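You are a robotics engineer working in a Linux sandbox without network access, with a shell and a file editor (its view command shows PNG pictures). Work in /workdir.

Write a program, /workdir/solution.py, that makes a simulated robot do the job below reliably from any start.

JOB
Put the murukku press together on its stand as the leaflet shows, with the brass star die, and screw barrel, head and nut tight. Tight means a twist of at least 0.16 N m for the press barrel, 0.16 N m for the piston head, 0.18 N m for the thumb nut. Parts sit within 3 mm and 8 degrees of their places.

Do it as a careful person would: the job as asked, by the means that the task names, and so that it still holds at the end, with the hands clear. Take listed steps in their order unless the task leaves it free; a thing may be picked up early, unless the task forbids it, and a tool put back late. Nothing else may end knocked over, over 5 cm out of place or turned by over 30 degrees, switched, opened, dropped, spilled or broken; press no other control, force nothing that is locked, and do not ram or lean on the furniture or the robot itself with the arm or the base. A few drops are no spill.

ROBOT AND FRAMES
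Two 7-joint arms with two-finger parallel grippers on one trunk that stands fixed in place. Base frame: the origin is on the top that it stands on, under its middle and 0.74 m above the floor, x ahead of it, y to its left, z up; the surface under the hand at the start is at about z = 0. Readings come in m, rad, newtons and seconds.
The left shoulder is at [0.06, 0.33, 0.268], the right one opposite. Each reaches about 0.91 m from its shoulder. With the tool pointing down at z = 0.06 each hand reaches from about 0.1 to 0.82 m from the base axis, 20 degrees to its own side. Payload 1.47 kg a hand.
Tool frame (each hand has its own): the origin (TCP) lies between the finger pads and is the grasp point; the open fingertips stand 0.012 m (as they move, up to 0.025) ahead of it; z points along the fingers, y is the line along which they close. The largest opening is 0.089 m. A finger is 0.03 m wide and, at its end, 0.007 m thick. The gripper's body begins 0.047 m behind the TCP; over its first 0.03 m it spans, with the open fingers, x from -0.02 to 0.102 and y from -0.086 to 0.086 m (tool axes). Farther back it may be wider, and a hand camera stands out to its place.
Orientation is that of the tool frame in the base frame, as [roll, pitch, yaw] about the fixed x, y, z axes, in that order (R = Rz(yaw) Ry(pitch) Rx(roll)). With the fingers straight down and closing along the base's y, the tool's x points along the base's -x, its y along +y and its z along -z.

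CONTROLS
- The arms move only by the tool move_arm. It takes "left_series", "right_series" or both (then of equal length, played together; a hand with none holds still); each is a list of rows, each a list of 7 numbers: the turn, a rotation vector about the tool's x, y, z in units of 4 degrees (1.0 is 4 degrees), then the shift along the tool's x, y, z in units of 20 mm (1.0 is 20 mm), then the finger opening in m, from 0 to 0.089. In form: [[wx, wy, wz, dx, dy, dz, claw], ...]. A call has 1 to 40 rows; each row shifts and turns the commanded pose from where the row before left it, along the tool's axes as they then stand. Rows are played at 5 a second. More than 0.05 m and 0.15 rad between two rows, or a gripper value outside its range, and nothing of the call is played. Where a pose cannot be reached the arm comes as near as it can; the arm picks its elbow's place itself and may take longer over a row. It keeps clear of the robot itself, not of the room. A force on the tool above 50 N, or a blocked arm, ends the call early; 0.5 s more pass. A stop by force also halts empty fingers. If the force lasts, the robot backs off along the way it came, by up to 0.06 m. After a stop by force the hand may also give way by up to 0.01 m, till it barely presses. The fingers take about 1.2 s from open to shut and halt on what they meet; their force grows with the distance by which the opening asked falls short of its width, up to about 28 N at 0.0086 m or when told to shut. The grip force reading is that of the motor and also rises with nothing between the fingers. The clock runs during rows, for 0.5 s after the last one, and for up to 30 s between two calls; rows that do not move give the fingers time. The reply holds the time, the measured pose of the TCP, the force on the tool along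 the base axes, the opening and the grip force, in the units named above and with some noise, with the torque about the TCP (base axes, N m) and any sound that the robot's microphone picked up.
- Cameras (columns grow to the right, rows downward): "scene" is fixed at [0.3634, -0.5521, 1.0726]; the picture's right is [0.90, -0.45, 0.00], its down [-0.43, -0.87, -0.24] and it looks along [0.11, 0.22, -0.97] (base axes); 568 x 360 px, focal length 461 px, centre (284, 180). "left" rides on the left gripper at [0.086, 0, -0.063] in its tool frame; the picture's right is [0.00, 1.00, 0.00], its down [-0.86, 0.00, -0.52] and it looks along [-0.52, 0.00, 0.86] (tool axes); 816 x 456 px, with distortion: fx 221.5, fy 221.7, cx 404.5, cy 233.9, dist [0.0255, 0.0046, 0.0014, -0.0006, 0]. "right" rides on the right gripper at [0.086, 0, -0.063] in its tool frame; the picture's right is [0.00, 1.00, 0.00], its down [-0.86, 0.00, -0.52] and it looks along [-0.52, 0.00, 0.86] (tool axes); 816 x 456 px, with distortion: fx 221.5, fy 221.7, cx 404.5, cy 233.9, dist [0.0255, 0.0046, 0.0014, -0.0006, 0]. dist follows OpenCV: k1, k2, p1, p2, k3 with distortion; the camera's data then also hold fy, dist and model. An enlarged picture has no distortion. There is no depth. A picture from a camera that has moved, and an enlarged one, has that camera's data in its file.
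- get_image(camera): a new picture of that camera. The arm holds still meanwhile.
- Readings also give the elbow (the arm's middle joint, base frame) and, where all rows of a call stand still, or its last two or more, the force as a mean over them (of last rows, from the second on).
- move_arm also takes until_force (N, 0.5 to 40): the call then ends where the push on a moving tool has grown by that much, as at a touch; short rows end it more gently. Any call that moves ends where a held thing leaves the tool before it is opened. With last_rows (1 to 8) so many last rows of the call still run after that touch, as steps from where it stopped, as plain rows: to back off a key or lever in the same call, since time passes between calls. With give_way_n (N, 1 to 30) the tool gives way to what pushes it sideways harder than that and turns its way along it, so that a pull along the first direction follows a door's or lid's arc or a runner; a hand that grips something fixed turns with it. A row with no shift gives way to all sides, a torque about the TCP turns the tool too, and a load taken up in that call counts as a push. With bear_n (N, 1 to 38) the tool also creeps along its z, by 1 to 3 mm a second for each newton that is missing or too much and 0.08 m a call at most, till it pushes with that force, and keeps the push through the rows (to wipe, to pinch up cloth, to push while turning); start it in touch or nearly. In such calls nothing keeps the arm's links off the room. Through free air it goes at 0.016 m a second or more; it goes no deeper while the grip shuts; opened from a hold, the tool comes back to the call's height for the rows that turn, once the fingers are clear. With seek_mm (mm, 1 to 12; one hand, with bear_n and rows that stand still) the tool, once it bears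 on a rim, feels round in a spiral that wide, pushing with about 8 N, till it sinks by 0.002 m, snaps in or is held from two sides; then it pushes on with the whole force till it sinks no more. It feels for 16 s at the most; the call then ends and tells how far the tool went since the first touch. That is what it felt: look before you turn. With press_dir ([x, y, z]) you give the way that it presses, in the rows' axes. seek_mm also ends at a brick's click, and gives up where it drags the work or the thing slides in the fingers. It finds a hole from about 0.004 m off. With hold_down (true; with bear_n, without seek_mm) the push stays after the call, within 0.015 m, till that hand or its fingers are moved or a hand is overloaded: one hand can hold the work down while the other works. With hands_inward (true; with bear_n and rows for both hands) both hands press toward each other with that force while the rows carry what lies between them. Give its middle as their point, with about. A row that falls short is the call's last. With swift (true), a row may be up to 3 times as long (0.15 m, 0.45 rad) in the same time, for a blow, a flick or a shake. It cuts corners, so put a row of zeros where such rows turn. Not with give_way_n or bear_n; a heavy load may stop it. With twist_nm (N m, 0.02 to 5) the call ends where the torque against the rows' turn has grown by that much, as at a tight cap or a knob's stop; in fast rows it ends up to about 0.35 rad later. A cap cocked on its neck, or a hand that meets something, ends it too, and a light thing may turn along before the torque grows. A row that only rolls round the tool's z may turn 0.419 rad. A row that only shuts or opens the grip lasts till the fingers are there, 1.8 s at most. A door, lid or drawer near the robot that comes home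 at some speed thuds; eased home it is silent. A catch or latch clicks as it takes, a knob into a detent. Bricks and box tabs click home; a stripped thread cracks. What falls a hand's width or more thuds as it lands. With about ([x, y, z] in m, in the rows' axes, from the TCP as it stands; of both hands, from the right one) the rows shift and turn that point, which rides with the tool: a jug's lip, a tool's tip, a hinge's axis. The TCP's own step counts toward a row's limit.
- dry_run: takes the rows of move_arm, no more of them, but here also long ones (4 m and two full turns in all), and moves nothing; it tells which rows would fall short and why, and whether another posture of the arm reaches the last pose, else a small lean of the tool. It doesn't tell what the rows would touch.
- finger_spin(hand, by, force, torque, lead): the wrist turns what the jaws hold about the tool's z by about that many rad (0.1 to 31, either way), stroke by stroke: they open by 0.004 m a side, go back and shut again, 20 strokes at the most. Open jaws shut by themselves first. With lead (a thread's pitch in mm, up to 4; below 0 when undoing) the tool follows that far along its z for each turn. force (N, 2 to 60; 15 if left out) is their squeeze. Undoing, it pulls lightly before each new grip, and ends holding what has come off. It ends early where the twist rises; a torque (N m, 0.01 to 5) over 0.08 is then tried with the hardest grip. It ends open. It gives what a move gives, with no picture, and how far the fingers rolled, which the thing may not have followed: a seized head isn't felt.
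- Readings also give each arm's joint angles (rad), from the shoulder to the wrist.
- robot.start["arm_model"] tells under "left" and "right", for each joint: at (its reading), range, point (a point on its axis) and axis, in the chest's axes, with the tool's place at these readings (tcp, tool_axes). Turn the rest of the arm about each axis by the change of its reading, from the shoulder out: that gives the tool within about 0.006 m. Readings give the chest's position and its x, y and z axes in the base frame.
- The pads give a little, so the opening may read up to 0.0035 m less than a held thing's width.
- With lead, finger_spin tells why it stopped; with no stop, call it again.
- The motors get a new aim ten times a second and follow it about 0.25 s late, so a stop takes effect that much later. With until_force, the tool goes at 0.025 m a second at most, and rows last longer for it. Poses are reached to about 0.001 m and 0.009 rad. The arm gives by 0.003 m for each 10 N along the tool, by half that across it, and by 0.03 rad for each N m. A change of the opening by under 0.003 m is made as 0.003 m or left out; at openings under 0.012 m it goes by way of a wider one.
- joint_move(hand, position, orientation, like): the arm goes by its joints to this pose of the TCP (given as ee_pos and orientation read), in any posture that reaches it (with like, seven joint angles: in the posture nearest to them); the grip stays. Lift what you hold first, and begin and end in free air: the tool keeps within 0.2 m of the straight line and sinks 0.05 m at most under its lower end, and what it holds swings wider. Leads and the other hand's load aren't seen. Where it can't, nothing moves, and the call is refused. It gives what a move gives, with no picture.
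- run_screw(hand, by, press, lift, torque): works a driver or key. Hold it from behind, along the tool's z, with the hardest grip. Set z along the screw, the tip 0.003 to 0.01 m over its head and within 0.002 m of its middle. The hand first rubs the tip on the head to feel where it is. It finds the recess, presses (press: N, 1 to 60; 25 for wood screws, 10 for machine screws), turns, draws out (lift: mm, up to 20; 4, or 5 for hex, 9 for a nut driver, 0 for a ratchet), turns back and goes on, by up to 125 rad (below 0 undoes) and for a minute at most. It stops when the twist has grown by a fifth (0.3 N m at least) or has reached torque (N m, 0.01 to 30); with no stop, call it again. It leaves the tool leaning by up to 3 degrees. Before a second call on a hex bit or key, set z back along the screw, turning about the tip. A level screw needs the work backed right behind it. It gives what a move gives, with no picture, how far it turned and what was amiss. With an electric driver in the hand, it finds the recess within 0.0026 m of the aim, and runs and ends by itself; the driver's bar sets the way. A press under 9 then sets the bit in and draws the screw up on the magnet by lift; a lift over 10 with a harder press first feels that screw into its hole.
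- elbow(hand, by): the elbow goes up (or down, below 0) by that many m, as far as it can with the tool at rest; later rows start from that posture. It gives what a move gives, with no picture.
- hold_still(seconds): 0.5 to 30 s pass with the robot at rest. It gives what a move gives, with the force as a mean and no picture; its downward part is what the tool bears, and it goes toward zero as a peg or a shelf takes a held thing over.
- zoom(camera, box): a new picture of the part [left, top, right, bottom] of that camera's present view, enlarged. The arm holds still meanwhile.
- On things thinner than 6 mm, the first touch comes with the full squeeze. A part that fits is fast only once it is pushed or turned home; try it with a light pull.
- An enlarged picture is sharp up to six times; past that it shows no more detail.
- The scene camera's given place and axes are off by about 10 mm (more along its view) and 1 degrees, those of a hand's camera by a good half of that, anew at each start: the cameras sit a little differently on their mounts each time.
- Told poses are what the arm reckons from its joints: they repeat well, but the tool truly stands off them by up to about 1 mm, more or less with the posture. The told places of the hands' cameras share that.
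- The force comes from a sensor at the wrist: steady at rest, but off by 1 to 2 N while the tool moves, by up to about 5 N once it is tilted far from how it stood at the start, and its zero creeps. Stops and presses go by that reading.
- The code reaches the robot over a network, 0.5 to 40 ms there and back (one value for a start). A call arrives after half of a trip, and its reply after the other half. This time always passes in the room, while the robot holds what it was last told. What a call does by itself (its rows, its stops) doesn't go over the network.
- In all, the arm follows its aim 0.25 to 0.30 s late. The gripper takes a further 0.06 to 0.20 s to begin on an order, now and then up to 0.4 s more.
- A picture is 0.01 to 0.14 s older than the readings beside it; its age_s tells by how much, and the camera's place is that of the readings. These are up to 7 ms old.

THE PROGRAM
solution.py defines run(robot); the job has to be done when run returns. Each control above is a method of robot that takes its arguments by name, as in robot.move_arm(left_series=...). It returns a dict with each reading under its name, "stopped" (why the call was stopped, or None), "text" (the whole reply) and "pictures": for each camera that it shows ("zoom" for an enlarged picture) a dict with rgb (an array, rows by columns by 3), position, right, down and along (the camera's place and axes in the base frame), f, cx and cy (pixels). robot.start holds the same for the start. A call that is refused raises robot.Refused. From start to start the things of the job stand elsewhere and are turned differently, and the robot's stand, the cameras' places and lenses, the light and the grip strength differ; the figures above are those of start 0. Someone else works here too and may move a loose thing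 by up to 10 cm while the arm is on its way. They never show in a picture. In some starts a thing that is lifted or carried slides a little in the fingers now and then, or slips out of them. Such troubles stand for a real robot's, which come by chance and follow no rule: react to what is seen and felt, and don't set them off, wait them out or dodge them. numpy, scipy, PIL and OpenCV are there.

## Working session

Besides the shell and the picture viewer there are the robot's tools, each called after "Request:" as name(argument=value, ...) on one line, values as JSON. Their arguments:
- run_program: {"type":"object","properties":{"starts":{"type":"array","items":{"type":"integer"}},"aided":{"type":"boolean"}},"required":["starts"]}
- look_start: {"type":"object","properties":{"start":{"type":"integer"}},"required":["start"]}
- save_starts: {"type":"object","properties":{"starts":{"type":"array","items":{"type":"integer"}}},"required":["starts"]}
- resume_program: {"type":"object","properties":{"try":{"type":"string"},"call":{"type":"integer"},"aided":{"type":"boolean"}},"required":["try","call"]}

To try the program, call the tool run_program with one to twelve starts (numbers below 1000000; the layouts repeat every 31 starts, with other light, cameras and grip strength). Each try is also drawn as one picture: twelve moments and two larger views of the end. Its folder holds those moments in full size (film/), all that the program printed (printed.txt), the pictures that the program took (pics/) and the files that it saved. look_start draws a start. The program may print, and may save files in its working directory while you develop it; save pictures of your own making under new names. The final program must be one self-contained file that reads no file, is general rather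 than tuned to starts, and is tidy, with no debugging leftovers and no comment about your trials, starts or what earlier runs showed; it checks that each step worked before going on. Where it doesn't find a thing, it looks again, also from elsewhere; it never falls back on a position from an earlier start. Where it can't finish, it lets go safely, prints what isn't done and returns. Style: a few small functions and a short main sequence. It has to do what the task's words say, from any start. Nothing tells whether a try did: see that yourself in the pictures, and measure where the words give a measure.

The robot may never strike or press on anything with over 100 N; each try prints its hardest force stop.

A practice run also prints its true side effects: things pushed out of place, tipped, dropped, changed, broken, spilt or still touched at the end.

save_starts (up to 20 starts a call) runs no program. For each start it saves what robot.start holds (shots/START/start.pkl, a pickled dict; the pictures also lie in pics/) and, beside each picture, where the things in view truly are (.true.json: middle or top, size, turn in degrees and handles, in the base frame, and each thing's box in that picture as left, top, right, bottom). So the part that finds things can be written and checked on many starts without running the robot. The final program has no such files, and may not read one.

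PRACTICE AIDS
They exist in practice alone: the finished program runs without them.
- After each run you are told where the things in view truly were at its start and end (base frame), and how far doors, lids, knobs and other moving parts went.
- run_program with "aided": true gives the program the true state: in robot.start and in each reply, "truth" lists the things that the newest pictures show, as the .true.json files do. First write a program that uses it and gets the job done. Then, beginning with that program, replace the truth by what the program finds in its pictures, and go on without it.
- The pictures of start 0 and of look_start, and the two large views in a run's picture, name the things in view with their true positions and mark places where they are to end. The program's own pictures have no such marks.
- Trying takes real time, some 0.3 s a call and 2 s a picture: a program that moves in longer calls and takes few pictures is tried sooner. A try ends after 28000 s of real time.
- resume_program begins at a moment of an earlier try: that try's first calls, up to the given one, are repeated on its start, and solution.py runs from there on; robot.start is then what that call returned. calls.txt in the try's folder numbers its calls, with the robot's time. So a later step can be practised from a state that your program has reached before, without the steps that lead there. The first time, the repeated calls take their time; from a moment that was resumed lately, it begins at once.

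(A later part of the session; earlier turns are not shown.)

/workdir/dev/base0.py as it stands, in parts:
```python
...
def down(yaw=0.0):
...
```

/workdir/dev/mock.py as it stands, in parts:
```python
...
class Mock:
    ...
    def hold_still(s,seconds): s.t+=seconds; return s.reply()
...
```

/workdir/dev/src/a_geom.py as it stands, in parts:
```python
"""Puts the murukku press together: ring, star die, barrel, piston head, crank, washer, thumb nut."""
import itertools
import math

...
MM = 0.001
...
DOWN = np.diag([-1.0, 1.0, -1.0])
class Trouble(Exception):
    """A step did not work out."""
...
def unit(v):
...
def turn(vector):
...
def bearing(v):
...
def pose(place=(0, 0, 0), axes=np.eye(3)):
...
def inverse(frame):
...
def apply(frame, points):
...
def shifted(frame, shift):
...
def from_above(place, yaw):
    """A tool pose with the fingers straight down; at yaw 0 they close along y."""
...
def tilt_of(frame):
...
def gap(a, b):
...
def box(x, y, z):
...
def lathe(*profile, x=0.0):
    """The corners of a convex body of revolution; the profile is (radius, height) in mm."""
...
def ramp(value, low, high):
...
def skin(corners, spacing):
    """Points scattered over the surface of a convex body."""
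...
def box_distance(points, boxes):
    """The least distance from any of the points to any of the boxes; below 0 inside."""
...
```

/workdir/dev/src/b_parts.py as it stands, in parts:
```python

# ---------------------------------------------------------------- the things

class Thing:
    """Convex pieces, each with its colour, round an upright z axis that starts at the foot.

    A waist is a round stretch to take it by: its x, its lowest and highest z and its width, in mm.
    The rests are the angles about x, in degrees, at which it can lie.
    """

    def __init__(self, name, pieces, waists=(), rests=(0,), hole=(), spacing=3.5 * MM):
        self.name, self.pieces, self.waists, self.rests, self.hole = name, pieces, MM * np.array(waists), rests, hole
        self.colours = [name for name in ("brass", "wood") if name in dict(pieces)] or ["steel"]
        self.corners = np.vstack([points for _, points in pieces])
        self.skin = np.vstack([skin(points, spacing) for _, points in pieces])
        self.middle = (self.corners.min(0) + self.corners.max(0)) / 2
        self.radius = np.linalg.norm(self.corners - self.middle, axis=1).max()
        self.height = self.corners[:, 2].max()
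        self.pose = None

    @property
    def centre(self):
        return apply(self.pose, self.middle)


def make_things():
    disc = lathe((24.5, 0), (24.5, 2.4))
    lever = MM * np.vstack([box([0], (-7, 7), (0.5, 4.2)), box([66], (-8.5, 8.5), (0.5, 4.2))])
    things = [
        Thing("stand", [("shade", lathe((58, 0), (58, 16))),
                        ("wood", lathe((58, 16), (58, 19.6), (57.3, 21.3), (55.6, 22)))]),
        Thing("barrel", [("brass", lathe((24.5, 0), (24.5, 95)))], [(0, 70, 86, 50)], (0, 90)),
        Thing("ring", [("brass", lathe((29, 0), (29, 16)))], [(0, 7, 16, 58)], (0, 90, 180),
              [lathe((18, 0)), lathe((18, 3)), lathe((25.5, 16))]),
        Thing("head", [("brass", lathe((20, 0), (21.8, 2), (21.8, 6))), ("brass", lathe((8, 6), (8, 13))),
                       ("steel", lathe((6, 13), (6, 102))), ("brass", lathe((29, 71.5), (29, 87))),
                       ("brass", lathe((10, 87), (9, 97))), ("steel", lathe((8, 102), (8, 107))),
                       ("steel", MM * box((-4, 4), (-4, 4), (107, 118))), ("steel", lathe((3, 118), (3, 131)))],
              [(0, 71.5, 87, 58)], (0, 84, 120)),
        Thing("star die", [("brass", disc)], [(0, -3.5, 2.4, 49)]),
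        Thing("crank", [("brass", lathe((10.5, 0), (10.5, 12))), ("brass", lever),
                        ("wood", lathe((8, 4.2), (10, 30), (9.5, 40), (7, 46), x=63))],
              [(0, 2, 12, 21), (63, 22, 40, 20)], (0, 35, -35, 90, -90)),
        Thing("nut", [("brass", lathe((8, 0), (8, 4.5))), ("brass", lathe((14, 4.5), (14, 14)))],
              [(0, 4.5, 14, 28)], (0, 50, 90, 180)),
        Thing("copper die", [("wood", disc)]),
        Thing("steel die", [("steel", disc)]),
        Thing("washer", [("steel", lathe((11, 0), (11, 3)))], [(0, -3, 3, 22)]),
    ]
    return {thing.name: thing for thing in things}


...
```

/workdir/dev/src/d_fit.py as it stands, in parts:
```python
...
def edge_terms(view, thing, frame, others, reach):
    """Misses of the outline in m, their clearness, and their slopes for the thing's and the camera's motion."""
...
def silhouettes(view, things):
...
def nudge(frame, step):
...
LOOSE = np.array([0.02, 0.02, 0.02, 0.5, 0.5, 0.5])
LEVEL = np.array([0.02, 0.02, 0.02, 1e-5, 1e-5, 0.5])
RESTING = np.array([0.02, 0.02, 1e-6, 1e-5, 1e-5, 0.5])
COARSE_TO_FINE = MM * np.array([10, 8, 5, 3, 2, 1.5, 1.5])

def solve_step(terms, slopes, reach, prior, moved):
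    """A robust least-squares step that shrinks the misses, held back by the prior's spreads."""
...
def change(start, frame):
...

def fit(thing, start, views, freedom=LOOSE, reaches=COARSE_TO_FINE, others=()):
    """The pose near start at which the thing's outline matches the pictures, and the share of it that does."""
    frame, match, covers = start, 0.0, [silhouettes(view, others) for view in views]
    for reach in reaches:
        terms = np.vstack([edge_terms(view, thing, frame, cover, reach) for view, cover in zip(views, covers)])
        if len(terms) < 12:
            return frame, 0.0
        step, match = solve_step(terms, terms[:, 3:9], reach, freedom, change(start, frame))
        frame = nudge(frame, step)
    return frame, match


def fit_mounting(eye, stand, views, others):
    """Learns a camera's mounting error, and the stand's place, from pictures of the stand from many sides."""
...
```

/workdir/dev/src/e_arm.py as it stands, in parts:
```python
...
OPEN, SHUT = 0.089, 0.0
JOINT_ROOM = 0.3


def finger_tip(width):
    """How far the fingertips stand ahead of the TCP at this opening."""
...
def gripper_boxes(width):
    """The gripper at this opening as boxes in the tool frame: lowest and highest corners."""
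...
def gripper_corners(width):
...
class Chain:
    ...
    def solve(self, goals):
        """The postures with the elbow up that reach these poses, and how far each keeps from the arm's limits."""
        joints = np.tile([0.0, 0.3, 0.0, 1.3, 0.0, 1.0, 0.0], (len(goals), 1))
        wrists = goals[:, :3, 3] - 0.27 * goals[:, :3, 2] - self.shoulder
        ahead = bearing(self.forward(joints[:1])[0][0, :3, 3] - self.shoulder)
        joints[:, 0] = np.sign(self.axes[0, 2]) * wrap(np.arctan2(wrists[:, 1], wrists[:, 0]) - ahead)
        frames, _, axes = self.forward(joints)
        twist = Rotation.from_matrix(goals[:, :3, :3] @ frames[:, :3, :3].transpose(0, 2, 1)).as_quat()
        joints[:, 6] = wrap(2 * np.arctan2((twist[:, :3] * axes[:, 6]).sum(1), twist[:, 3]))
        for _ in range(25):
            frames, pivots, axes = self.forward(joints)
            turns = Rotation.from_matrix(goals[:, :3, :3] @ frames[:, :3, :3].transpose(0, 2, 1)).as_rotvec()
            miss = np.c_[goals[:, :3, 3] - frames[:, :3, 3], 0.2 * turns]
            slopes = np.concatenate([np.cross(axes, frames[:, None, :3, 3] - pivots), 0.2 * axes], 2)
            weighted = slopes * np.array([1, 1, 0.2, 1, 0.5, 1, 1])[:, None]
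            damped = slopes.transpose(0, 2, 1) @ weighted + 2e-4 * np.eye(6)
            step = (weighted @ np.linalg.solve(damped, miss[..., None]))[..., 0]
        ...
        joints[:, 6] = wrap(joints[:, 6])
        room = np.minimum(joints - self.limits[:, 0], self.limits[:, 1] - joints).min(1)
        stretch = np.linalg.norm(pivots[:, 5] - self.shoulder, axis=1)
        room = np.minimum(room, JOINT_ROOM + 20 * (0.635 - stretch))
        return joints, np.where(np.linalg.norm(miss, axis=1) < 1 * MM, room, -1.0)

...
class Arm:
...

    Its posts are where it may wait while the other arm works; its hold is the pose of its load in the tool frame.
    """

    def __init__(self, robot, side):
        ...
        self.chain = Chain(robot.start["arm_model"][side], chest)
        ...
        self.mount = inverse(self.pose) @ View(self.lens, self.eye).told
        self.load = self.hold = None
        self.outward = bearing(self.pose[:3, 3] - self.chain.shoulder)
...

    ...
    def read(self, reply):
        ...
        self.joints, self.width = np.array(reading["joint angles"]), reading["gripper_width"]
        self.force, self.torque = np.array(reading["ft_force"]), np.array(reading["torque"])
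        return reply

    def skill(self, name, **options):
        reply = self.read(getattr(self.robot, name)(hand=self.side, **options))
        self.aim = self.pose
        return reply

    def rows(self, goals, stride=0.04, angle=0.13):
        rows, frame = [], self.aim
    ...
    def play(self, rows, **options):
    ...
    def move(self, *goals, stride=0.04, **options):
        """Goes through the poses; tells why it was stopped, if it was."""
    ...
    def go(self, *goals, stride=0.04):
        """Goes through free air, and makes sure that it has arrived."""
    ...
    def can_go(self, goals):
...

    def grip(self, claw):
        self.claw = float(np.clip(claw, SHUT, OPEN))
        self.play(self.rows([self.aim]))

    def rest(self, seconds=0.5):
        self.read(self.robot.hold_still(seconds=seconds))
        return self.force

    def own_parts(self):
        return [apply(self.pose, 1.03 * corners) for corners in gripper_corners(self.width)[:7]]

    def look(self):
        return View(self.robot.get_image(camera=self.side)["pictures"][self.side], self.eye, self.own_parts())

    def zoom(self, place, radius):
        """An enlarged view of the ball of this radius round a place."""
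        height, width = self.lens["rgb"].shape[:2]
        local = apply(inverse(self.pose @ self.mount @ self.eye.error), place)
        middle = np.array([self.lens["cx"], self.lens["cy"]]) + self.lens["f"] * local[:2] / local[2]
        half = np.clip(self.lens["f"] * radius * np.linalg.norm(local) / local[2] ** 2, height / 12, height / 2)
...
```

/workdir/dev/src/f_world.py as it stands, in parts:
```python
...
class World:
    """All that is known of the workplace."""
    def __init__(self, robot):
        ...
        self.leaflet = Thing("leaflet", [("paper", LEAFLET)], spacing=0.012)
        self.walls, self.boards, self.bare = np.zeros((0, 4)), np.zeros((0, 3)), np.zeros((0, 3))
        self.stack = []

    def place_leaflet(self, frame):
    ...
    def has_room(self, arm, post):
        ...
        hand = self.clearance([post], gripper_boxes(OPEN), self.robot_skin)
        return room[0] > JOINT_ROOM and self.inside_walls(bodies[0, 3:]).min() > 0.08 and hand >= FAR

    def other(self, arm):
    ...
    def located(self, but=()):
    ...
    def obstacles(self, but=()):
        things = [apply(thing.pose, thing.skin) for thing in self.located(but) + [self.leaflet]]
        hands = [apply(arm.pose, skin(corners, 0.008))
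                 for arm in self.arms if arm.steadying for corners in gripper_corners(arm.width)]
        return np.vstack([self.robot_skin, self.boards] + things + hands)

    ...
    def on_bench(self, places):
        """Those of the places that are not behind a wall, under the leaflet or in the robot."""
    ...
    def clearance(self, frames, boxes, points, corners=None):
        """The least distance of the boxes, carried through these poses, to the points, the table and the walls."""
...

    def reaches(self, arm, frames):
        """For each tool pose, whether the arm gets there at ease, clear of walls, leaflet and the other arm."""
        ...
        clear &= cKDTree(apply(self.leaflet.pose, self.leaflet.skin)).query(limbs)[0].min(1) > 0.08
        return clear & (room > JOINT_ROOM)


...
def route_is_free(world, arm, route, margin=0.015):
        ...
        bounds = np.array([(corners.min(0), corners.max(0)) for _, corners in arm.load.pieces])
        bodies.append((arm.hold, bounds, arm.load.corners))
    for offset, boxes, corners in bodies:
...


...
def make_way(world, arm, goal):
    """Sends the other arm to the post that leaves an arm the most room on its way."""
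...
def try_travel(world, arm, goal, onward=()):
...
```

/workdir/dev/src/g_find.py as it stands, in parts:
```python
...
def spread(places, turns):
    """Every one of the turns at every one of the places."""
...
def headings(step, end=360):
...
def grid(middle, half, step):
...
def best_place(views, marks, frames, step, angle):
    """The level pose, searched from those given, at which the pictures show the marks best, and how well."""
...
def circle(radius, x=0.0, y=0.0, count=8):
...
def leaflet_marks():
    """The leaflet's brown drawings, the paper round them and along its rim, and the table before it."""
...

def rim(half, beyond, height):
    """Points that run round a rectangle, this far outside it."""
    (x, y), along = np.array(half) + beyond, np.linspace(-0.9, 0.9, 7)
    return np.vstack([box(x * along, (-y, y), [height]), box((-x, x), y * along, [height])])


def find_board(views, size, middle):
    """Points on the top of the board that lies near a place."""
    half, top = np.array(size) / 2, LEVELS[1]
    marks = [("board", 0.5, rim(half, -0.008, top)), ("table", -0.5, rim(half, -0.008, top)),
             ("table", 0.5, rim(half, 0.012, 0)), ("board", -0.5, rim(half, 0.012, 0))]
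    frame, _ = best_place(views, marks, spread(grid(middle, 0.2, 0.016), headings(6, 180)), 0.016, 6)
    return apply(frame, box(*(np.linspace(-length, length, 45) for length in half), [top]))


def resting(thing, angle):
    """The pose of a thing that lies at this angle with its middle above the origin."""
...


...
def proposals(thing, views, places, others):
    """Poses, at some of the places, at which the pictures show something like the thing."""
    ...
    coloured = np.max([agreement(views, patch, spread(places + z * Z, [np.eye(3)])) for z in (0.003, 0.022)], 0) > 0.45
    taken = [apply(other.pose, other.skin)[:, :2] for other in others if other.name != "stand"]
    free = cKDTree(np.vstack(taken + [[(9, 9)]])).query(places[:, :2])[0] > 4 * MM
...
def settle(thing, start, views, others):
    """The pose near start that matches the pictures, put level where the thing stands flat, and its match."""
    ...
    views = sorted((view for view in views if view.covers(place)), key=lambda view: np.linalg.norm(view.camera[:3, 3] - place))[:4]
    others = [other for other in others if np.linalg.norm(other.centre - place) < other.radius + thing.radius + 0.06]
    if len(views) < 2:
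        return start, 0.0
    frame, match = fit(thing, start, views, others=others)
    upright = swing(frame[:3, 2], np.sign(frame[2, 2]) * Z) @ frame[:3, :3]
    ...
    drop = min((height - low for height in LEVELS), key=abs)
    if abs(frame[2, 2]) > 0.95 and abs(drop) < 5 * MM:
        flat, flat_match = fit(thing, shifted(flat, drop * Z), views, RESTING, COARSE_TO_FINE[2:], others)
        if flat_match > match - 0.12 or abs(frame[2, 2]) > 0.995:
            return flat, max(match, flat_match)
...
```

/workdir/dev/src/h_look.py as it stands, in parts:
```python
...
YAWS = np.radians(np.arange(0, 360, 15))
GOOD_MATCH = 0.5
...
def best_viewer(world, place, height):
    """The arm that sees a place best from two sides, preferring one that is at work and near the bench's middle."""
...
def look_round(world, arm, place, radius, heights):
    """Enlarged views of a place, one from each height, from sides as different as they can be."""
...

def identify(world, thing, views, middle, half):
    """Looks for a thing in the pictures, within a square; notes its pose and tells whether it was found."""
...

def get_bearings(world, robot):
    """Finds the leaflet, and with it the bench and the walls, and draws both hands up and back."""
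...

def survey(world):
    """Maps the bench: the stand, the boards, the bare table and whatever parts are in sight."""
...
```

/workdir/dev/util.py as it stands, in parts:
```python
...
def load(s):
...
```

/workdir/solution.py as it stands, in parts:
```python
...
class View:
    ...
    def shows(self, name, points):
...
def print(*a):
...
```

```bash
cd /workdir; cp -r dev/src dev/src_v1; python - <<'E'
import sys; sys.path.insert(0,'dev'); from ed import *
sub('a_geom.py','import itertools\n','import heapq\nimport itertools\n')
open('/workdir/dev/src/b_parts.py','w').write('''

# ---------------------------------------------------------------- the things

class Thing:
    """Convex pieces, each with its colour, round an upright z axis that starts at the foot.

    A waist is a round stretch to take it by: its x, its z, its width, and how far the fingertips go past it, in mm.
    The rests are the angles about x, in degrees, at which it can lie. A two-way thing is the same upside down.
    """

    def __init__(self, name, pieces, waists=(), rests=(0,), hole=(), two_way=False, spacing=3.5 * MM):
        self.name, self.pieces, self.waists, self.rests = name, pieces, MM * np.array(waists), rests
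        self.hole, self.two_way = hole, two_way
        self.colours = [colour for colour in ("brass", "wood") if colour in dict(pieces)] or [pieces[0][0]]
        self.corners = np.vstack([points for _, points in pieces])
        self.skin = np.vstack([skin(points, spacing) for _, points in pieces])
        self.middle = (self.corners.min(0) + self.corners.max(0)) / 2
        self.radius = np.linalg.norm(self.corners - self.middle, axis=1).max()
        self.height = self.corners[:, 2].max()
        self.thin = self.height < 5 * MM
        self.pose, self.missed_at = None, []

    @property
    def centre(self):
        return apply(self.pose, self.middle)

    @property
    def top(self):
        return apply(self.pose, self.corners)[:, 2].max()

    def like_poses(self):
        flip = pose(self.height * Z, turn(math.pi * X))
        return [self.pose, self.pose @ flip] if self.two_way else [self.pose]

    def lose(self):
        self.missed_at.append(self.centre)
        self.pose = None


def make_things():
    disc = lathe((24.5, 0), (24.5, 2.4))
    lever = MM * np.vstack([box([0], (-7, 7), (0.5, 4.2)), box([66], (-8.5, 8.5), (0.5, 4.2))])
    things = [
        Thing("stand", [("wood", lathe((58, 16), (58, 19.6), (57.3, 21.3), (55.6, 22))),
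                        ("shade", lathe((58, 0), (58, 16)))]),
        Thing("barrel", [("brass", lathe((24.5, 0), (24.5, 95)))], [(0, 78, 50, 9)], (0, 90), two_way=True),
        Thing("ring", [("brass", lathe((29, 0), (29, 16)))], [(0, 11, 58, 4)], (0, 90, 180),
              [lathe((18, 0)), lathe((18, 3)), lathe((25.5, 16))]),
        Thing("head", [("brass", lathe((20, 0), (21.8, 2), (21.8, 6))), ("brass", lathe((8, 6), (8, 13))),
                       ("steel", lathe((6, 13), (6, 102))), ("brass", lathe((29, 71.5), (29, 87))),
                       ("brass", lathe((10, 87), (9, 97))), ("steel", lathe((8, 102), (8, 107))),
                       ("steel", MM * box((-4, 4), (-4, 4), (107, 118))), ("steel", lathe((3, 118), (3, 131)))],
              [(0, 79.5, 58, 8)], (0, 84, 120)),
        Thing("star die", [("brass", disc)], [(0, 1.2, 49, 4.7)], two_way=True),
        Thing("crank", [("brass", lathe((10.5, 0), (10.5, 12))), ("brass", lever),
                        ("wood", lathe((8, 4.2), (10, 30), (9.5, 40), (7, 46), x=63))],
              [(0, 7.5, 21, 5), (63, 31, 20, 9)], (0, 35, -35, 90, -90)),
        Thing("nut", [("brass", lathe((8, 0), (8, 4.5))), ("brass", lathe((14, 4.5), (14, 14)))],
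              [(0, 9.5, 28, 5)], (0, 50, 90, 180)),
        Thing("copper die", [("wood", disc)]),
        Thing("steel die", [("steel", disc)]),
        Thing("washer", [("steel", lathe((11, 0), (11, 3)))], [(0, 1.5, 22, 4.5)], two_way=True),
    ]
    return {thing.name: thing for thing in things}


LEVELS = (0.0, 0.012, 0.021)
BOARDS = [MM * box((-half, half), (-100, 100), (0, 12)) for half in (125, 110)]
LEAFLET = MM * np.vstack([box((-210, 210), (-97, 97), [0]), box((-210, 210), (43, 97), [265])])
''')
sub('d_fit.py','''def fit(thing, start, views, freedom=LOOSE, reaches=COARSE_TO_FINE, others=()):
    """The pose near start at which the thing's outline matches the pictures, and the share of it that does."""
    frame, match, covers = start, 0.0, [silhouettes(view, others) for view in views]
''','''def fit(thing, start, views, freedom=LOOSE, reaches=COARSE_TO_FINE, others=(), axes=np.eye(3)):
    """The pose near start at which the thing's outline matches the pictures, and the share of it that does.

    The freedom tells how far it may shift along the axes and turn about them.
    """
    frame, match, basis = start, 0.0, np.kron(np.eye(2), axes)
    covers = [silhouettes(view, others) for view in views]
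''','''        terms = np.vstack([edge_terms(view, thing, frame, cover, reach) for view, cover in zip(views, covers)])
''','''        terms = np.vstack([edge_terms(view, thing, frame, cover, reach) for view, cover in zip(views, covers)]
                          + [np.zeros((0, 15))])
''','''solve_step(terms, terms[:, 3:9], reach, freedom, change(start, frame))
        frame = nudge(frame, step)''','''solve_step(terms, terms[:, 3:9] @ basis, reach, freedom, change(start, frame) @ basis)
        frame = nudge(frame, basis @ step)''',
'LEVEL = np.array([0.02, 0.02, 0.02, 1e-5, 1e-5, 0.5])\n','',
'COARSE_TO_FINE =','GRIPPED = np.array([0.01, 3e-4, 0.01, 0.01, 0.3, 0.01])\nCOARSE_TO_FINE =')
sub('e_arm.py','JOINT_ROOM = 0.3\n','JOINT_MARGINS = np.array([0.3, 0.3, 0.3, 0.1, 0.3, 0.3, 0.3])\n',
'''        room = np.minimum(joints - self.limits[:, 0], self.limits[:, 1] - joints).min(1)
        stretch = np.linalg.norm(pivots[:, 5] - self.shoulder, axis=1)
        room = np.minimum(room, JOINT_ROOM + 20 * (0.635 - stretch))
''','''        room = (np.minimum(joints - self.limits[:, 0], self.limits[:, 1] - joints) - JOINT_MARGINS).min(1)
        room = np.minimum(room, 20 * (0.635 - np.linalg.norm(pivots[:, 5] - self.shoulder, axis=1)))
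''','''    def skill(self, name, **options):
        reply = self.read(getattr(self.robot, name)(hand=self.side, **options))
        self.aim = self.pose
        return reply

''','','''    def grip(self, claw):''','''    def roll(self, angle, step=0.41, wait=0, **options):
        """Turns about the tool's z, clockwise as seen from behind; tells whether a twist has stopped it."""
        count = math.ceil(abs(angle) / step)
        still = [0.0] * 6 + [self.claw]
        turning = [0.0, 0.0, math.degrees(angle / max(count, 1)) / 4, 0.0, 0.0, 0.0, self.claw]
        stopped = self.play(([still] * wait + [turning] * count)[:40], **options)["stopped"]
        self.aim = self.pose if options or stopped else self.aim @ pose(axes=turn(angle * Z))
        if stopped and "torque" not in stopped:
            raise Trouble(f"the {self.side} hand was stopped: {stopped}")
        return bool(stopped)

    def grip(self, claw):''','''        self.play(self.rows([self.aim]))

    def rest(self, seconds=0.5):
        self.read(self.robot.hold_still(seconds=seconds))
        return self.force
''','''        self.play(self.rows([self.aim]))

    def shut_on(self, width):
        """Shuts the fingers; tells whether they hold something of this width."""
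        self.grip(SHUT)
        return self.holds(width)

    def holds(self, width):
        return -4.5 * MM < self.width - width < 2 * MM

    def feel(self, goal, force=4.0, stride=MM):
        """Creeps toward a pose; tells whether it has touched something."""
        stopped = self.move(goal, stride=stride, until_force=force)
        if stopped and "left the tool" in stopped:
            raise Trouble(f"the {self.side} hand has lost its load")
        return bool(stopped)
''','''        self.force, self.torque = np.array(reading["ft_force"]), np.array(reading["torque"])
''','','self.load = self.hold = None','self.load = self.grasp = None',
'''    Its posts are where it may wait while the other arm works; its hold is the pose of its load in the tool frame.''',
'''    Its posts are where it may wait while the other arm works; its load is the thing that it carries.''')
sub('f_world.py','room[0] > JOINT_ROOM','room[0] > 0','(room > JOINT_ROOM)','(room > ease)','def reaches(self, arm, frames):','def reaches(self, arm, frames, ease=0.0):',
'''        self.walls, self.boards, self.bare = np.zeros((0, 4)), np.zeros((0, 3)), np.zeros((0, 3))
        self.stack = []
''','''        self.boards = [Thing("board", [("board", corners)], spacing=4 * MM) for corners in BOARDS]
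        self.walls, self.bare = np.zeros((0, 4)), np.zeros((0, 3))
        self.stack, self.gauged_by = [self.things["stand"]], None

    @property
    def axis(self):
        """Where the axis of the press meets the table."""
        return self.stack[-1].pose[:3, 3] * (1, 1, 0)
''','''        things = [apply(thing.pose, thing.skin) for thing in self.located(but) + [self.leaflet]]
''','''        things = [apply(thing.pose, thing.skin)
                  for thing in self.located(but) + self.boards + [self.leaflet] if thing.pose is not None]
''','[self.robot_skin, self.boards] + things','[self.robot_skin] + things','bodies.append((arm.hold, bounds','bodies.append((arm.grasp.hold, bounds')
cut('g_find.py','def rim(','def resting(','''def rim(half, beyond, height):
    """Points that run round a rectangle, this far outside it."""
    (x, y), along = half + beyond, np.linspace(-0.9, 0.9, 7)
    return np.vstack([box(x * along, (-y, y), [height]), box((-x, x), y * along, [height])])


def find_board(board, views, middle, others):
    """The pose of a board near a place, and how well the pictures show it there."""
    inside, outside = rim(board.corners.max(0)[:2], -0.008, board.height), rim(board.corners.max(0)[:2], 0.012, 0)
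    marks = [("board", 0.5, inside), ("table", -0.5, inside), ("table", 0.5, outside), ("board", -0.5, outside)]
    frame, score = best_place(views, marks, spread(grid(middle, 0.2, 0.016), headings(6, 180)), 0.016, 6)
    return fit(board, frame, views, RESTING, others=others)[0], score


''')
sub('g_find.py','''    others = [other for other in others if np.linalg.norm(other.centre - place) < other.radius + thing.radius + 0.06]
    if len(views) < 2:
        return start, 0.0
''','''    others = [other for other in others if np.linalg.norm(other.centre - place) < other.radius + thing.radius + 0.06]
''','''    if abs(frame[2, 2]) > 0.95 and abs(drop) < 5 * MM:''','''    if abs(frame[2, 2]) > (0.85 if thing.thin else 0.95) and (abs(drop) < 5 * MM or len(views) == 1):''',
'''        if flat_match > match - 0.12 or''','''        if flat_match > match - (0.25 if thing.thin else 0.12) or''',
''' for other in others if other.name != "stand"]''',''' for other in others]''')
cut('h_look.py','def identify(','def get_bearings','''def neighbours(world, thing):
    """The things that may hide part of a thing, or pass for it."""
    return world.located(but=[thing] if "wood" in thing.colours else [thing, world.stack[0]])


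def identify(world, thing, views, middle, half):
    """Looks for a thing in the pictures, within a square; notes its pose and tells whether it was found."""
    others, places = neighbours(world, thing), world.on_bench(grid(middle, half, thing.radius / 5))
    best = GOOD_MATCH
    for start in proposals(thing, views, places, others):
        frame, match = settle(thing, start, views, others)
        centre = apply(frame, thing.middle)
        match -= 0.15 * sum(np.linalg.norm(centre - place) < 0.015 for place in thing.missed_at)
        match -= 0.3 * ramp(np.linalg.norm(centre - middle), 0.45, 0.7)
        if match > best and sum(view.covers(centre) for view in views) > 1:
            thing.pose, best = frame, match
    return best > GOOD_MATCH


def calibrate(world, arm):
    """Learns how an arm's camera sits on its mount, unless that is known."""
    if not arm.eye.calibrated:
        stand, low = world.stack[0], max(0.14, max(part.top for part in world.stack) + 0.06)
        views = look_round(world, arm, stand.centre, 0.1, low + np.array([0.1, 0, 0.08, 0]))
        frame = stand.pose
        if len(views) < 3 or fit_mounting(arm.eye, stand, views, world.located(but=[stand])) < 0.6:
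            arm.eye.error, stand.pose = np.eye(4), frame
            raise Trouble(f"the {arm.side} camera has no clear view of the stand")
        arm.eye.calibrated = True


def stations(world):
    """Places that cover the bench: first the row along the leaflet, then the next one, then the rest."""
    rows = [(x, y, 0) for y in (-0.24, -0.5) for x in (-0.39, -0.13, 0.13, 0.39)]
    rest = [(x, y, 0) for y in (0, -0.24, -0.5) for x in (-0.62, 0.62)] + [(x, 0, 0) for x in (-0.36, 0.36)]
    return apply(world.leaflet.pose, rows + rest)


def view_station(world, place):
    return look_round(world, best_viewer(world, place, 0.27), place, 0.19, (0.27, 0.27))


def nearest_first(places, near):
    return places[np.argsort(np.linalg.norm(places - near, axis=1))]


def search(world, thing):
    """Looks for a thing where it was last missed, then all over the bench."""
    places = stations(world)
    if thing.missed_at:
        places = [thing.missed_at[-1] * (1, 1, 0), *nearest_first(places, thing.missed_at[-1])]
    for place in places:
        if identify(world, thing, view_station(world, place), place, 0.22):
            return
    thing.missed_at = thing.missed_at[-1:]
    raise Trouble(f"the {thing.name} is nowhere in sight")


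def close_views(world, arm, place, radius, top):
    calibrate(world, arm)
    return look_round(world, arm, place, radius + 0.025, [max(0.14, top + 0.07)] * 2)


def inspect(world, arm, thing):
    """Measures a thing's pose from close by; tells whether it is still about where it was."""
    views = close_views(world, arm, thing.centre, thing.radius, thing.top)
    if not views:
        return False
    frame, match = settle(thing, thing.pose, views, neighbours(world, thing))
    if match > 0.6:
        thing.pose = frame
    elif not identify(world, thing, views, thing.centre, 0.06):
        thing.lose()
    return thing.pose is not None


def spot_stand(world, views, middle, half):
    """Looks for the stand in the pictures and puts it, with what is on it, where it is seen."""
    stand = world.stack[0]
    frame, score = best_place(views, stand_marks(), spread(grid(middle, half, 0.02), [np.eye(3)]), 0.02, 0)
    if score > 0.55:
        for part in world.stack[1:]:
            part.pose = shifted(part.pose, frame[:3, 3] - stand.pose[:3, 3])
        stand.pose = frame
    return score > 0.55


def fit_stack(world, views):
    """The place of the stand and that of the axis of the round parts on it, as the pictures show them, or None."""
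    stand, parts = world.stack[0], [part for part in world.stack[1:] if part.name in ("ring", "barrel", "head")]
    frame, match = fit(stand, stand.pose, views, RESTING, others=world.located(but=[stand]))
    axis, axis_match = frame, match
    if parts:
        pieces = [(colour, np.maximum(corners + part.pose[2, 3] * Z, (-1, -1, stand.height)))
                  for part in parts for colour, corners in part.pieces]
        start = pose(world.axis + frame[:3, 3] - stand.pose[:3, 3])
        axis, axis_match = fit(Thing("press", pieces, spacing=1), start, views, RESTING, COARSE_TO_FINE[2:],
                               world.located(but=[stand, world.things["star die"], *parts]))
    return (frame[:3, 3], axis[:3, 3]) if min(match, axis_match) > 0.45 and gap(frame, axis) < 5 * MM else None


def gauge_stack(world, arm):
    """Measures where the press stands, as this arm sees it; searches for it if it has been moved."""
    for _ in range(2):
        top, around = max(part.top for part in world.stack), world.axis
        found = fit_stack(world, close_views(world, arm, around + top / 3 * Z, 0.055 + top / 5, top))
        if found:
            for part in world.stack:
                part.pose[:2, 3] = found[part is not world.stack[0]][:2]
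            world.gauged_by = arm
            return
        places = [around, *nearest_first(stations(world), around)[:4]]
        if not any(spot_stand(world, view_station(world, place), place, 0.2) for place in places):
            break
    raise Trouble("the stand is not in clear sight")


''')
sub('g_find.py','def rim(','''def stand_marks():
    on_top, around = circle(0.048, count=24) + 0.022 * Z, circle(0.074, count=24) + 0.011 * Z
    return [("wood", 1.0, on_top), ("wood", -1.0, around)]


def rim(''')
cut('h_look.py','def survey(',None,'''def map_table(world, views):
    """Finds the two boards, and the bare parts of the table."""
    middles = apply(world.leaflet.pose, [(-0.3, -0.24, 0), (0.3, -0.24, 0)])
    found = [[find_board(board, views, middle, world.located()) for middle in middles] for board in world.boards]
    crossed = found[0][1][1] + found[1][0][1] > found[0][0][1] + found[1][1][1] + 0.1
    world.boards[0].pose, world.boards[1].pose = found[0][int(crossed)][0], found[1][1 - crossed][0]
    places = grid(middles.mean(0), 0.7, 0.01)
    table = np.nan_to_num([view.shows("table", places) for view in views]).max(0) > 0.5
    side = round(len(places) ** 0.5)
    table = ndimage.binary_erosion(ndimage.binary_closing(table.reshape(side, side)), iterations=3)
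    world.bare = world.on_bench(places[table.ravel()])


def survey(world):
    """Maps the bench: the stand, the boards, the bare table and whatever parts are in sight."""
    middle, views = apply(world.leaflet.pose, -0.26 * Y), []
    for row in np.split(stations(world)[:8], 2):
        views += [view for place in row for view in view_station(world, place)]
        if spot_stand(world, views, middle, 0.5):
            break
    else:
        raise Trouble("the stand is not in sight")
    for arm in sorted(world.arms, key=lambda arm: arm.waiting):
        if any(view.eye is arm.eye for view in views):
            calibrate(world, arm)
    nearby = spread(grid(world.leaflet.pose[:3, 3], 0.03, 0.01), [world.leaflet.pose[:3, :3]])
    frame, score = best_place(views, leaflet_marks(), nearby, 0.01, 3)
    if score > 0.5:
        world.leaflet.pose = frame
    for thing in world.things.values():
        if thing.pose is None:
            identify(world, thing, views, middle, 0.7)
    map_table(world, views)
''')
E
cat > dev/src/i_grasp.py <<'E'


# ---------------------------------------------------------------- taking things up and setting them down

STANDOFF = 0.07


class Grasp:
    """A way to hold a thing: the tool's pose, the thing's pose in the tool frame, and the width at the pads."""

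    def __init__(self, tool, hold, width, cost):
        self.tool, self.hold, self.width, self.cost = tool, hold, width, cost
        self.opening = min(OPEN, width + 0.014)


def backed(frame, distance):
    return shifted(frame, -distance * frame[:3, 2])


def slant(tool):
    """The angle between the fingers and straight down."""
    return math.acos(np.clip(-tool[2, 2], -1, 1))


def best_first(options, costs, extra):
    """The options in the order of their costs plus an extra cost that takes long to reckon; None rules one out."""
    heap = [(cost, index, False) for index, cost in enumerate(costs)]
    heapq.heapify(heap)
    while heap:
        cost, index, complete = heapq.heappop(heap)
        if complete:
            yield cost, options[index]
        elif (more := extra(options[index])) is not None:
            heapq.heappush(heap, (cost + more, index, True))


def unlike(options, tool_of, count):
    """The first few of the options whose tool poses differ well from those before them."""
    earlier = []
    for _, option in options:
        steps = [change(tool, tool_of(option)) for tool in earlier]
        if all(np.linalg.norm(step[:3]) > 0.04 or np.linalg.norm(step[3:]) > 0.33 for step in steps):
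            earlier.append(tool_of(option))
            yield option
            if len(earlier) == count:
                return


def all_grasps(thing, direct):
    """Grasps across the thing's waists. A direct one can put it onto the press as it is."""
    waists, pitches = thing.waists, range(-180, 180, 10)
    if direct:
        waists, pitches = waists[:1], range(-30, 31, 5) if thing.thin else [0]
    for frame, (x, z, width, depth), yaw, pitch in itertools.product(thing.like_poses(), waists, YAWS, pitches):
        axes = turn(yaw * Z) @ turn(math.radians(pitch) * Y) @ DOWN
        up = frame[2, :3] @ axes
        if up[2] > -0.45 or direct and tilt_of(frame) > 6:
            continue
        for deep, aside in itertools.product((1.0, 0.7), (0.0, 0.008) if abs(up[0]) > 0.1 else (0.0,)):
            tool = pose((x, 0, z) + axes @ (math.copysign(aside, up[0]), 0, deep * depth - finger_tip(width)), axes)
            cost = slant(frame @ tool) ** 2 + slant(tool) ** 2 + 3 * up[1] ** 2 + (1 - deep) + 15 * aside
            yield Grasp(frame @ tool, inverse(tool), width, cost)


def fits_round(thing, grasp):
    """Whether the hand touches the thing with its pads alone."""
    return box_distance(apply(grasp.hold, thing.skin), gripper_boxes(grasp.width + 4 * MM)) > 0.5 * MM


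def room_at(world, tool, grasp, points):
    """The hand's clearance as it comes to this pose or leaves it."""
    way = [backed(tool, distance) for distance in (0, 0.02, 0.045, STANDOFF)]
    return min(world.clearance(way, gripper_boxes(grasp.opening), points),
               world.clearance(way[:1], gripper_boxes(grasp.width), points))


def reachable(world, arm, tools, ease=0.0):
    return world.reaches(arm, tools, ease) & world.reaches(arm, [backed(tool, STANDOFF) for tool in tools], ease)


def stances(thing, grasp):
    """The tool's poses that set a thing on the table at the origin, each with the thing's lean; upright first."""
    tool = inverse(grasp.hold)
    hand = np.vstack(gripper_corners(grasp.width))
    for lean in np.radians((0, 15, -15, 30, -30, 90, -90, 100, -100) if thing.height < 0.05 else [0]):
        axes = turn(lean * tool[:3, 1])
        stance = pose(-(thing.corners @ axes[2]).min() * Z, axes) @ tool
        if slant(stance) < 1.2 and apply(stance, hand)[:, 2].min() > (0.8 * MM if not thing.thin else -0.02):
            yield abs(lean), stance


def grasps_for(world, arm, thing, direct):
    """The grasps that an arm can take, with their costs, the best first."""
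    points = world.obstacles(but=[thing])
    points = points[np.linalg.norm(points - thing.centre, axis=1) < 0.42]
    grasps = list(all_grasps(thing, direct))
    if grasps:
        grasps = list(itertools.compress(grasps, reachable(world, arm, [grasp.tool for grasp in grasps])))

    def extra(grasp):
        lean = 0.0 if direct else next(stances(thing, grasp), [None])[0]
        if lean is not None and fits_round(thing, grasp):
            room = room_at(world, grasp.tool, grasp, points)
            outward = grasp.tool[:3, 0] @ unit(grasp.tool[:3, 3] - arm.chain.shoulder)
            if room > MM:
                return 3 * lean + 0.4 * ramp(-room, -6 * MM, 0) + 0.05 * (1 - outward)
        return None
    return best_first(grasps, [grasp.cost for grasp in grasps], extra)


def last_look(world, arm, thing):
    """Makes sure, just before the fingers go down, that a thing is where it was measured."""
    view = arm.zoom(thing.centre, thing.radius + 0.025)
    frame, match = fit(thing, thing.pose, [view], RESTING, others=neighbours(world, thing))
    if match < 0.4 or np.linalg.norm(apply(frame, thing.middle) - thing.centre) > 3.5 * MM:
        raise Trouble(f"the {thing.name} has been moved")


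def pick(world, arm, thing, direct):
    """Takes a thing up; tells whether the arm could get at it."""
    for grasp in unlike(grasps_for(world, arm, thing, direct), lambda grasp: grasp.tool, 8):
        arm.claw, lifted = grasp.opening, shifted(grasp.tool, 0.04 * Z)
        if try_travel(world, arm, backed(grasp.tool, STANDOFF), [grasp.tool, lifted]):
            break
    else:
        return False
    last_look(world, arm, thing)
    arm.go(backed(grasp.tool, 0.04))
    if arm.feel(grasp.tool, 6, 3 * MM) or not arm.shut_on(grasp.width):
        arm.grip(grasp.opening)
        arm.go(backed(arm.aim, STANDOFF), stride=0.015)
        raise Trouble(f"the fingers have missed the {thing.name}")
    arm.load, arm.grasp = thing, grasp
    arm.go(lifted, stride=0.01)
    return True


def look_in_hand(world, arm):
    """Checks how the load sits in the fingers, and notes it if it has slid."""
    thing, grasp = arm.load, arm.grasp
    thing.pose = arm.pose @ grasp.hold
    views, others = [arm.zoom(thing.centre, thing.radius + 0.015)], neighbours(world, thing)
    best, best_match = None, 0.4
    for angle in (0, 0.3, -0.3, 0.6, -0.6):
        pads = pose((0, 0, finger_tip(grasp.width) - 0.006))
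        start = arm.pose @ pads @ pose(axes=turn(angle * Y)) @ inverse(pads) @ grasp.hold
        frame, match = fit(thing, start, views, GRIPPED, others=others, axes=arm.pose[:3, :3])
        if match > best_match:
            best, best_match = frame, match + 0.05
        if best_match > 0.8:
            break
    if best is not None and (np.linalg.norm(apply(best, thing.middle) - thing.centre) > 1.5 * MM
                             or np.linalg.norm(change(thing.pose, best)[3:]) > 0.045):
        grasp.hold = inverse(arm.pose) @ best
    return best is not None


def let_go(arm):
    thing, arm.load = arm.load, None
    thing.pose = arm.pose @ arm.grasp.hold
    arm.grip(arm.grasp.opening)
    arm.go(backed(arm.aim, STANDOFF), stride=0.015)


def free_spots(world, thing):
    """Bare places with room round them, and their costs: best within easy reach of an arm that works at the stand."""
    room = cKDTree(world.obstacles(but=[thing])[:, :2]).query(world.bare[:, :2])[0]
    spread_out = np.linalg.norm(thing.corners[:, :2], axis=1).max()
    costs = (np.linalg.norm(world.bare - thing.centre, axis=1) + np.linalg.norm(world.bare - world.axis, axis=1)
             + 8 * np.maximum(0.11 - room, 0))
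    reach = [np.linalg.norm((world.bare - arm.chain.shoulder)[:, :2], axis=1) for arm in builders(world)]
    costs += 15 * np.maximum(np.abs(np.array(reach) - 0.45) - 0.15, 0).min(0)
    chosen = []
    for index in np.argsort(costs):
        apart = all(np.linalg.norm(world.bare[index] - spot) > 0.05 for spot, _ in chosen)
        if apart and room[index] > spread_out + 0.02 and len(chosen) < 20:
            chosen.append((world.bare[index], costs[index]))
    return chosen


def put_down(world, arm):
    """Sets the load on a bare spot, as upright as the grip allows."""
    thing, grasp, points = arm.load, arm.grasp, world.obstacles(but=[arm.load])
    ends = [(pose(spot, turn(yaw * Z)) @ stance, cost + 3 * lean, index)
            for index, (lean, stance) in enumerate(itertools.islice(stances(thing, grasp), 2))
            for spot, cost in free_spots(world, thing) for yaw in YAWS[::2]]
    ends = list(itertools.compress(ends, reachable(world, arm, [end[0] for end in ends]))) if ends else []

    def extra(end):
        room = room_at(world, shifted(end[0], 0.012 * Z), grasp, points)
        turning = np.linalg.norm(change(arm.aim, end[0])[3:])
        return 0.1 * turning + ramp(-room, -0.012, 0) if room > 6 * MM else None
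    for tool, *_ in unlike(best_first(ends, [end[1] for end in ends], extra), lambda end: end[0], 12):
        if try_travel(world, arm, shifted(tool, 0.04 * Z), [tool, backed(tool, STANDOFF)]):
            break
    else:
        raise Trouble(f"no room to put the {thing.name} down")
    frame = tool @ grasp.hold
    look_in_hand(world, arm)
    tool = frame @ inverse(grasp.hold)
    arm.go(shifted(tool, 0.015 * Z), stride=0.01)
    arm.feel(shifted(tool, -0.012 * Z))
    let_go(arm)
E
cat > dev/src/j_build.py <<'E'


# ---------------------------------------------------------------- working at the press

PALM = 0.0446
HOPS = [np.zeros(3), *circle(1.3 * MM, count=6), *circle(2.6 * MM, count=10)]

# The height of each part's foot: where it meets the press if it is off the axis, where it first rests, and at home.
HEIGHTS = {"ring": (0.022, 0.017, 0.017), "star die": (0.040, 0.0365, 0.020), "barrel": (0.033, 0.029, 0.0226),
           "head": (0.1176, 0.042, 0.035), "crank": (0.166, 0.151, 0.142), "washer": (0.166, 0.156, 0.154),
           "nut": (0.166, 0.163, 0.157)}


def sweep(world, arm, tool, opening, rise=STANDOFF):
    """The longest clockwise run of poses that a hand can take round the press, at this pose and above it."""
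    axis = pose(world.axis)
    frames = [axis @ pose(axes=turn(-yaw * Z)) @ inverse(axis) @ tool for yaw in YAWS]
    points = world.obstacles(but=[arm.load, world.stack[0]])
    out = np.linalg.norm((points - world.axis)[:, :2], axis=1)
    points, hand = points[(out > 0.032) & (out < 0.35)], gripper_boxes(opening)
    fine = world.reaches(arm, frames) & world.reaches(arm, [shifted(frame, rise * Z) for frame in frames])
    fine = [ok and world.clearance([frame], hand, points) > 6 * MM for frame, ok in zip(frames, fine)]
    runs = [list(run) for ok, run in itertools.groupby(range(2 * len(fine)), lambda i: fine[i % len(fine)]) if ok]
    return [frames[index % len(frames)] for index in max(runs, key=len, default=[])[:len(frames) - 3]]


def builders(world):
    """The arms that can work over the stand from above; failing that, the nearer one."""
    low = from_above(world.axis + 0.04 * Z, 0)
    able = [arm for arm in world.arms if len(sweep(world, arm, shifted(low, 0.05 * Z), 0.05, 0.17)) > 8]
    return able or [min(world.arms, key=lambda arm: np.linalg.norm(arm.chain.shoulder - world.axis))]


def middle_first(frames):
    return [frames[index] for index in sorted(range(len(frames)), key=lambda i: abs(i - len(frames) / 2 + 0.5))]


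def go_over_press(world, arm, tools, rise):
    """Goes to a pose this far above the first of the tool poses that can be reached; returns that one."""
    for tool in unlike(enumerate(tools), lambda tool: tool, 8):
        if try_travel(world, arm, shifted(tool, rise * Z), [tool]):
            return tool
    raise Trouble(f"the {arm.side} hand cannot get over the press")


def choose_plan(world, thing, failed):
    """The arm to take a thing with, and whether that can put it straight onto the press."""
    for direct, arms in ((True, builders(world)), (False, world.arms)):
        costs = {arm: next(grasps_for(world, arm, thing, direct), [math.inf])[0] for arm in arms
                 if (arm, direct) not in failed}
        for arm in costs:
            costs[arm] += 4 * max(np.linalg.norm((place - arm.chain.shoulder)[:2]) - 0.58 for place in
                                  (thing.centre, world.axis if direct else thing.centre, arm.chain.shoulder + 0.58 * X))
        if min(costs.values(), default=math.inf) < math.inf:
            return min(costs, key=costs.get), direct
    return None, False


def fetch(world, thing):
    """Gets a part into a hand that can put it onto the press; first sets it upright or nearer, if need be."""
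    failed, seen_by = set(), None
    for _ in range(14):
        if thing.pose is None:
            search(world, thing)
        arm, direct = choose_plan(world, thing, failed)
        if arm is None and seen_by:
            break
        arm = arm or best_viewer(world, thing.centre, 0.14)
        if direct and world.gauged_by is not arm:
            gauge_stack(world, arm)
        if seen_by is not arm:
            seen_by = arm if inspect(world, arm, thing) else None
            if seen_by is None and thing.pose is not None:
                failed.add((arm, direct))
        elif not pick(world, arm, thing, direct):
            failed.add((arm, direct))
        elif direct:
            return arm
        else:
            put_down(world, arm)
            failed, seen_by = set(), None
    raise Trouble(f"the {thing.name} is out of reach")


def check_press(world, arm):
    """Makes sure, just before a part goes down, that the press is where it was measured."""
    thing = arm.load
    thing.pose = arm.pose @ arm.grasp.hold
    stand = world.stack[0]
    frame, match = fit(stand, stand.pose, [arm.zoom(stand.centre, 0.085)], RESTING, others=world.located(but=[stand]))
    if match < 0.35 or gap(frame, stand.pose) > 3.5 * MM:
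        world.gauged_by = None
        raise Trouble("the stand has been moved")


def carry_to_press(world, thing, order=middle_first):
    """Fetches a part and holds it upright just over the press; gives the arm and the part's pose at first rest."""
    arm, (rim, rest, _) = fetch(world, thing), HEIGHTS[thing.name]
    rise = rim - rest + 0.025
    tools = sweep(world, arm, pose(world.axis + rest * Z) @ inverse(arm.grasp.hold), arm.grasp.opening, rise)
    frame = go_over_press(world, arm, order(tools), rise) @ arm.grasp.hold
    check_press(world, arm)
    if not look_in_hand(world, arm):
        raise Trouble(f"the {thing.name} sits askew in the fingers")
    arm.go(shifted(frame, (rim - rest + 0.005) * Z) @ inverse(arm.grasp.hold), stride=0.01)
    return arm, frame


def foot_height(arm):
    return (arm.pose @ arm.grasp.hold)[2, 3]


def seat(arm, frame):
    """Lowers the load to its first rest, hopping round that place for as long as it stands on a rim."""
    rim, rest, home = HEIGHTS[arm.load.name]
    tool = frame @ inverse(arm.grasp.hold)
    for hop in HOPS:
        arm.go(shifted(tool, hop + (arm.aim[2, 3] - tool[2, 3]) * Z))
        arm.feel(shifted(tool, hop + (max(home, rest - 0.01) - rest - 0.004) * Z))
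        if not arm.holds(arm.grasp.width):
            raise Trouble(f"the {arm.load.name} has slipped")
        if foot_height(arm) < rest + min(3 * MM, (rim - rest) / 2):
            return
        arm.go(shifted(arm.aim, 4 * MM * Z))
    arm.go(shifted(tool, (rim - rest + 0.025) * Z), stride=0.01)
    raise Trouble(f"the {arm.load.name} does not go into its place")


def leave_on_press(world, arm):
    thing = arm.load
    let_go(arm)
    thing.pose = pose(world.axis + HEIGHTS[thing.name][2] * Z, turn(bearing(thing.pose[:3, 0]) * Z))
    world.stack.append(thing)


def mount(world, thing):
    """Puts a part onto the press and lets go of it."""
    arm, frame = carry_to_press(world, thing)
    seat(arm, frame)
    leave_on_press(world, arm)


def feel_top(world, expected):
    """The height at which the shut fingertips touch the press on its axis."""
    arm = world.gauged_by
    arm.claw, tip = SHUT, finger_tip(SHUT)
    tools = sweep(world, arm, from_above(world.axis + (expected + tip) * Z, 0), SHUT, 0.03)
    tool = go_over_press(world, arm, sorted(tools, key=arm.off), 0.03)
    arm.go(shifted(tool, 0.017 * Z))
    arm.feel(shifted(tool, -0.008 * Z), 3)
    height = arm.pose[2, 3] - tip
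    arm.go(shifted(tool, 0.04 * Z), stride=0.02)
    return height


def drop_die(world, die):
    """Lets the die fall into the ring from the ring's rim, and feels whether it lies flat in there."""
    if die not in world.stack:
        arm, frame = carry_to_press(world, die)
        arm.feel(shifted(frame, -0.006 * Z) @ inverse(arm.grasp.hold), 3)
        leave_on_press(world, arm)
    above = feel_top(world, die.top) - die.top
    if above < -3 * MM:
        world.stack.remove(die)
        die.lose()
    if abs(above) > 3 * MM:
        raise Trouble("the die does not lie in the ring")


def key_crank(world, crank):
    """Sets the crank on the square and turns it, bearing lightly, till it drops home."""
    def knob_away(tools):
        arm = world.gauged_by
        helper = unit((world.other(arm).chain.shoulder - world.axis) * (1, 1, 0))
        return sorted(tools[:-7] or tools[:1], key=lambda tool: (tool @ arm.grasp.hold)[:3, 0] @ turn(0.8 * Z) @ helper)
    arm, frame = carry_to_press(world, crank, knob_away)
    seat(arm, frame)
    for angle in (1.75, -1.75, 1.75):
        if foot_height(arm) > HEIGHTS["crank"][2] + 3 * MM:
            arm.roll(angle, 0.05, wait=3, bear_n=4, twist_nm=0.06)
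            arm.roll(0, wait=10, bear_n=6)
    if foot_height(arm) > HEIGHTS["crank"][2] + 3 * MM:
        arm.go(shifted(arm.aim, 0.04 * Z), stride=0.01)
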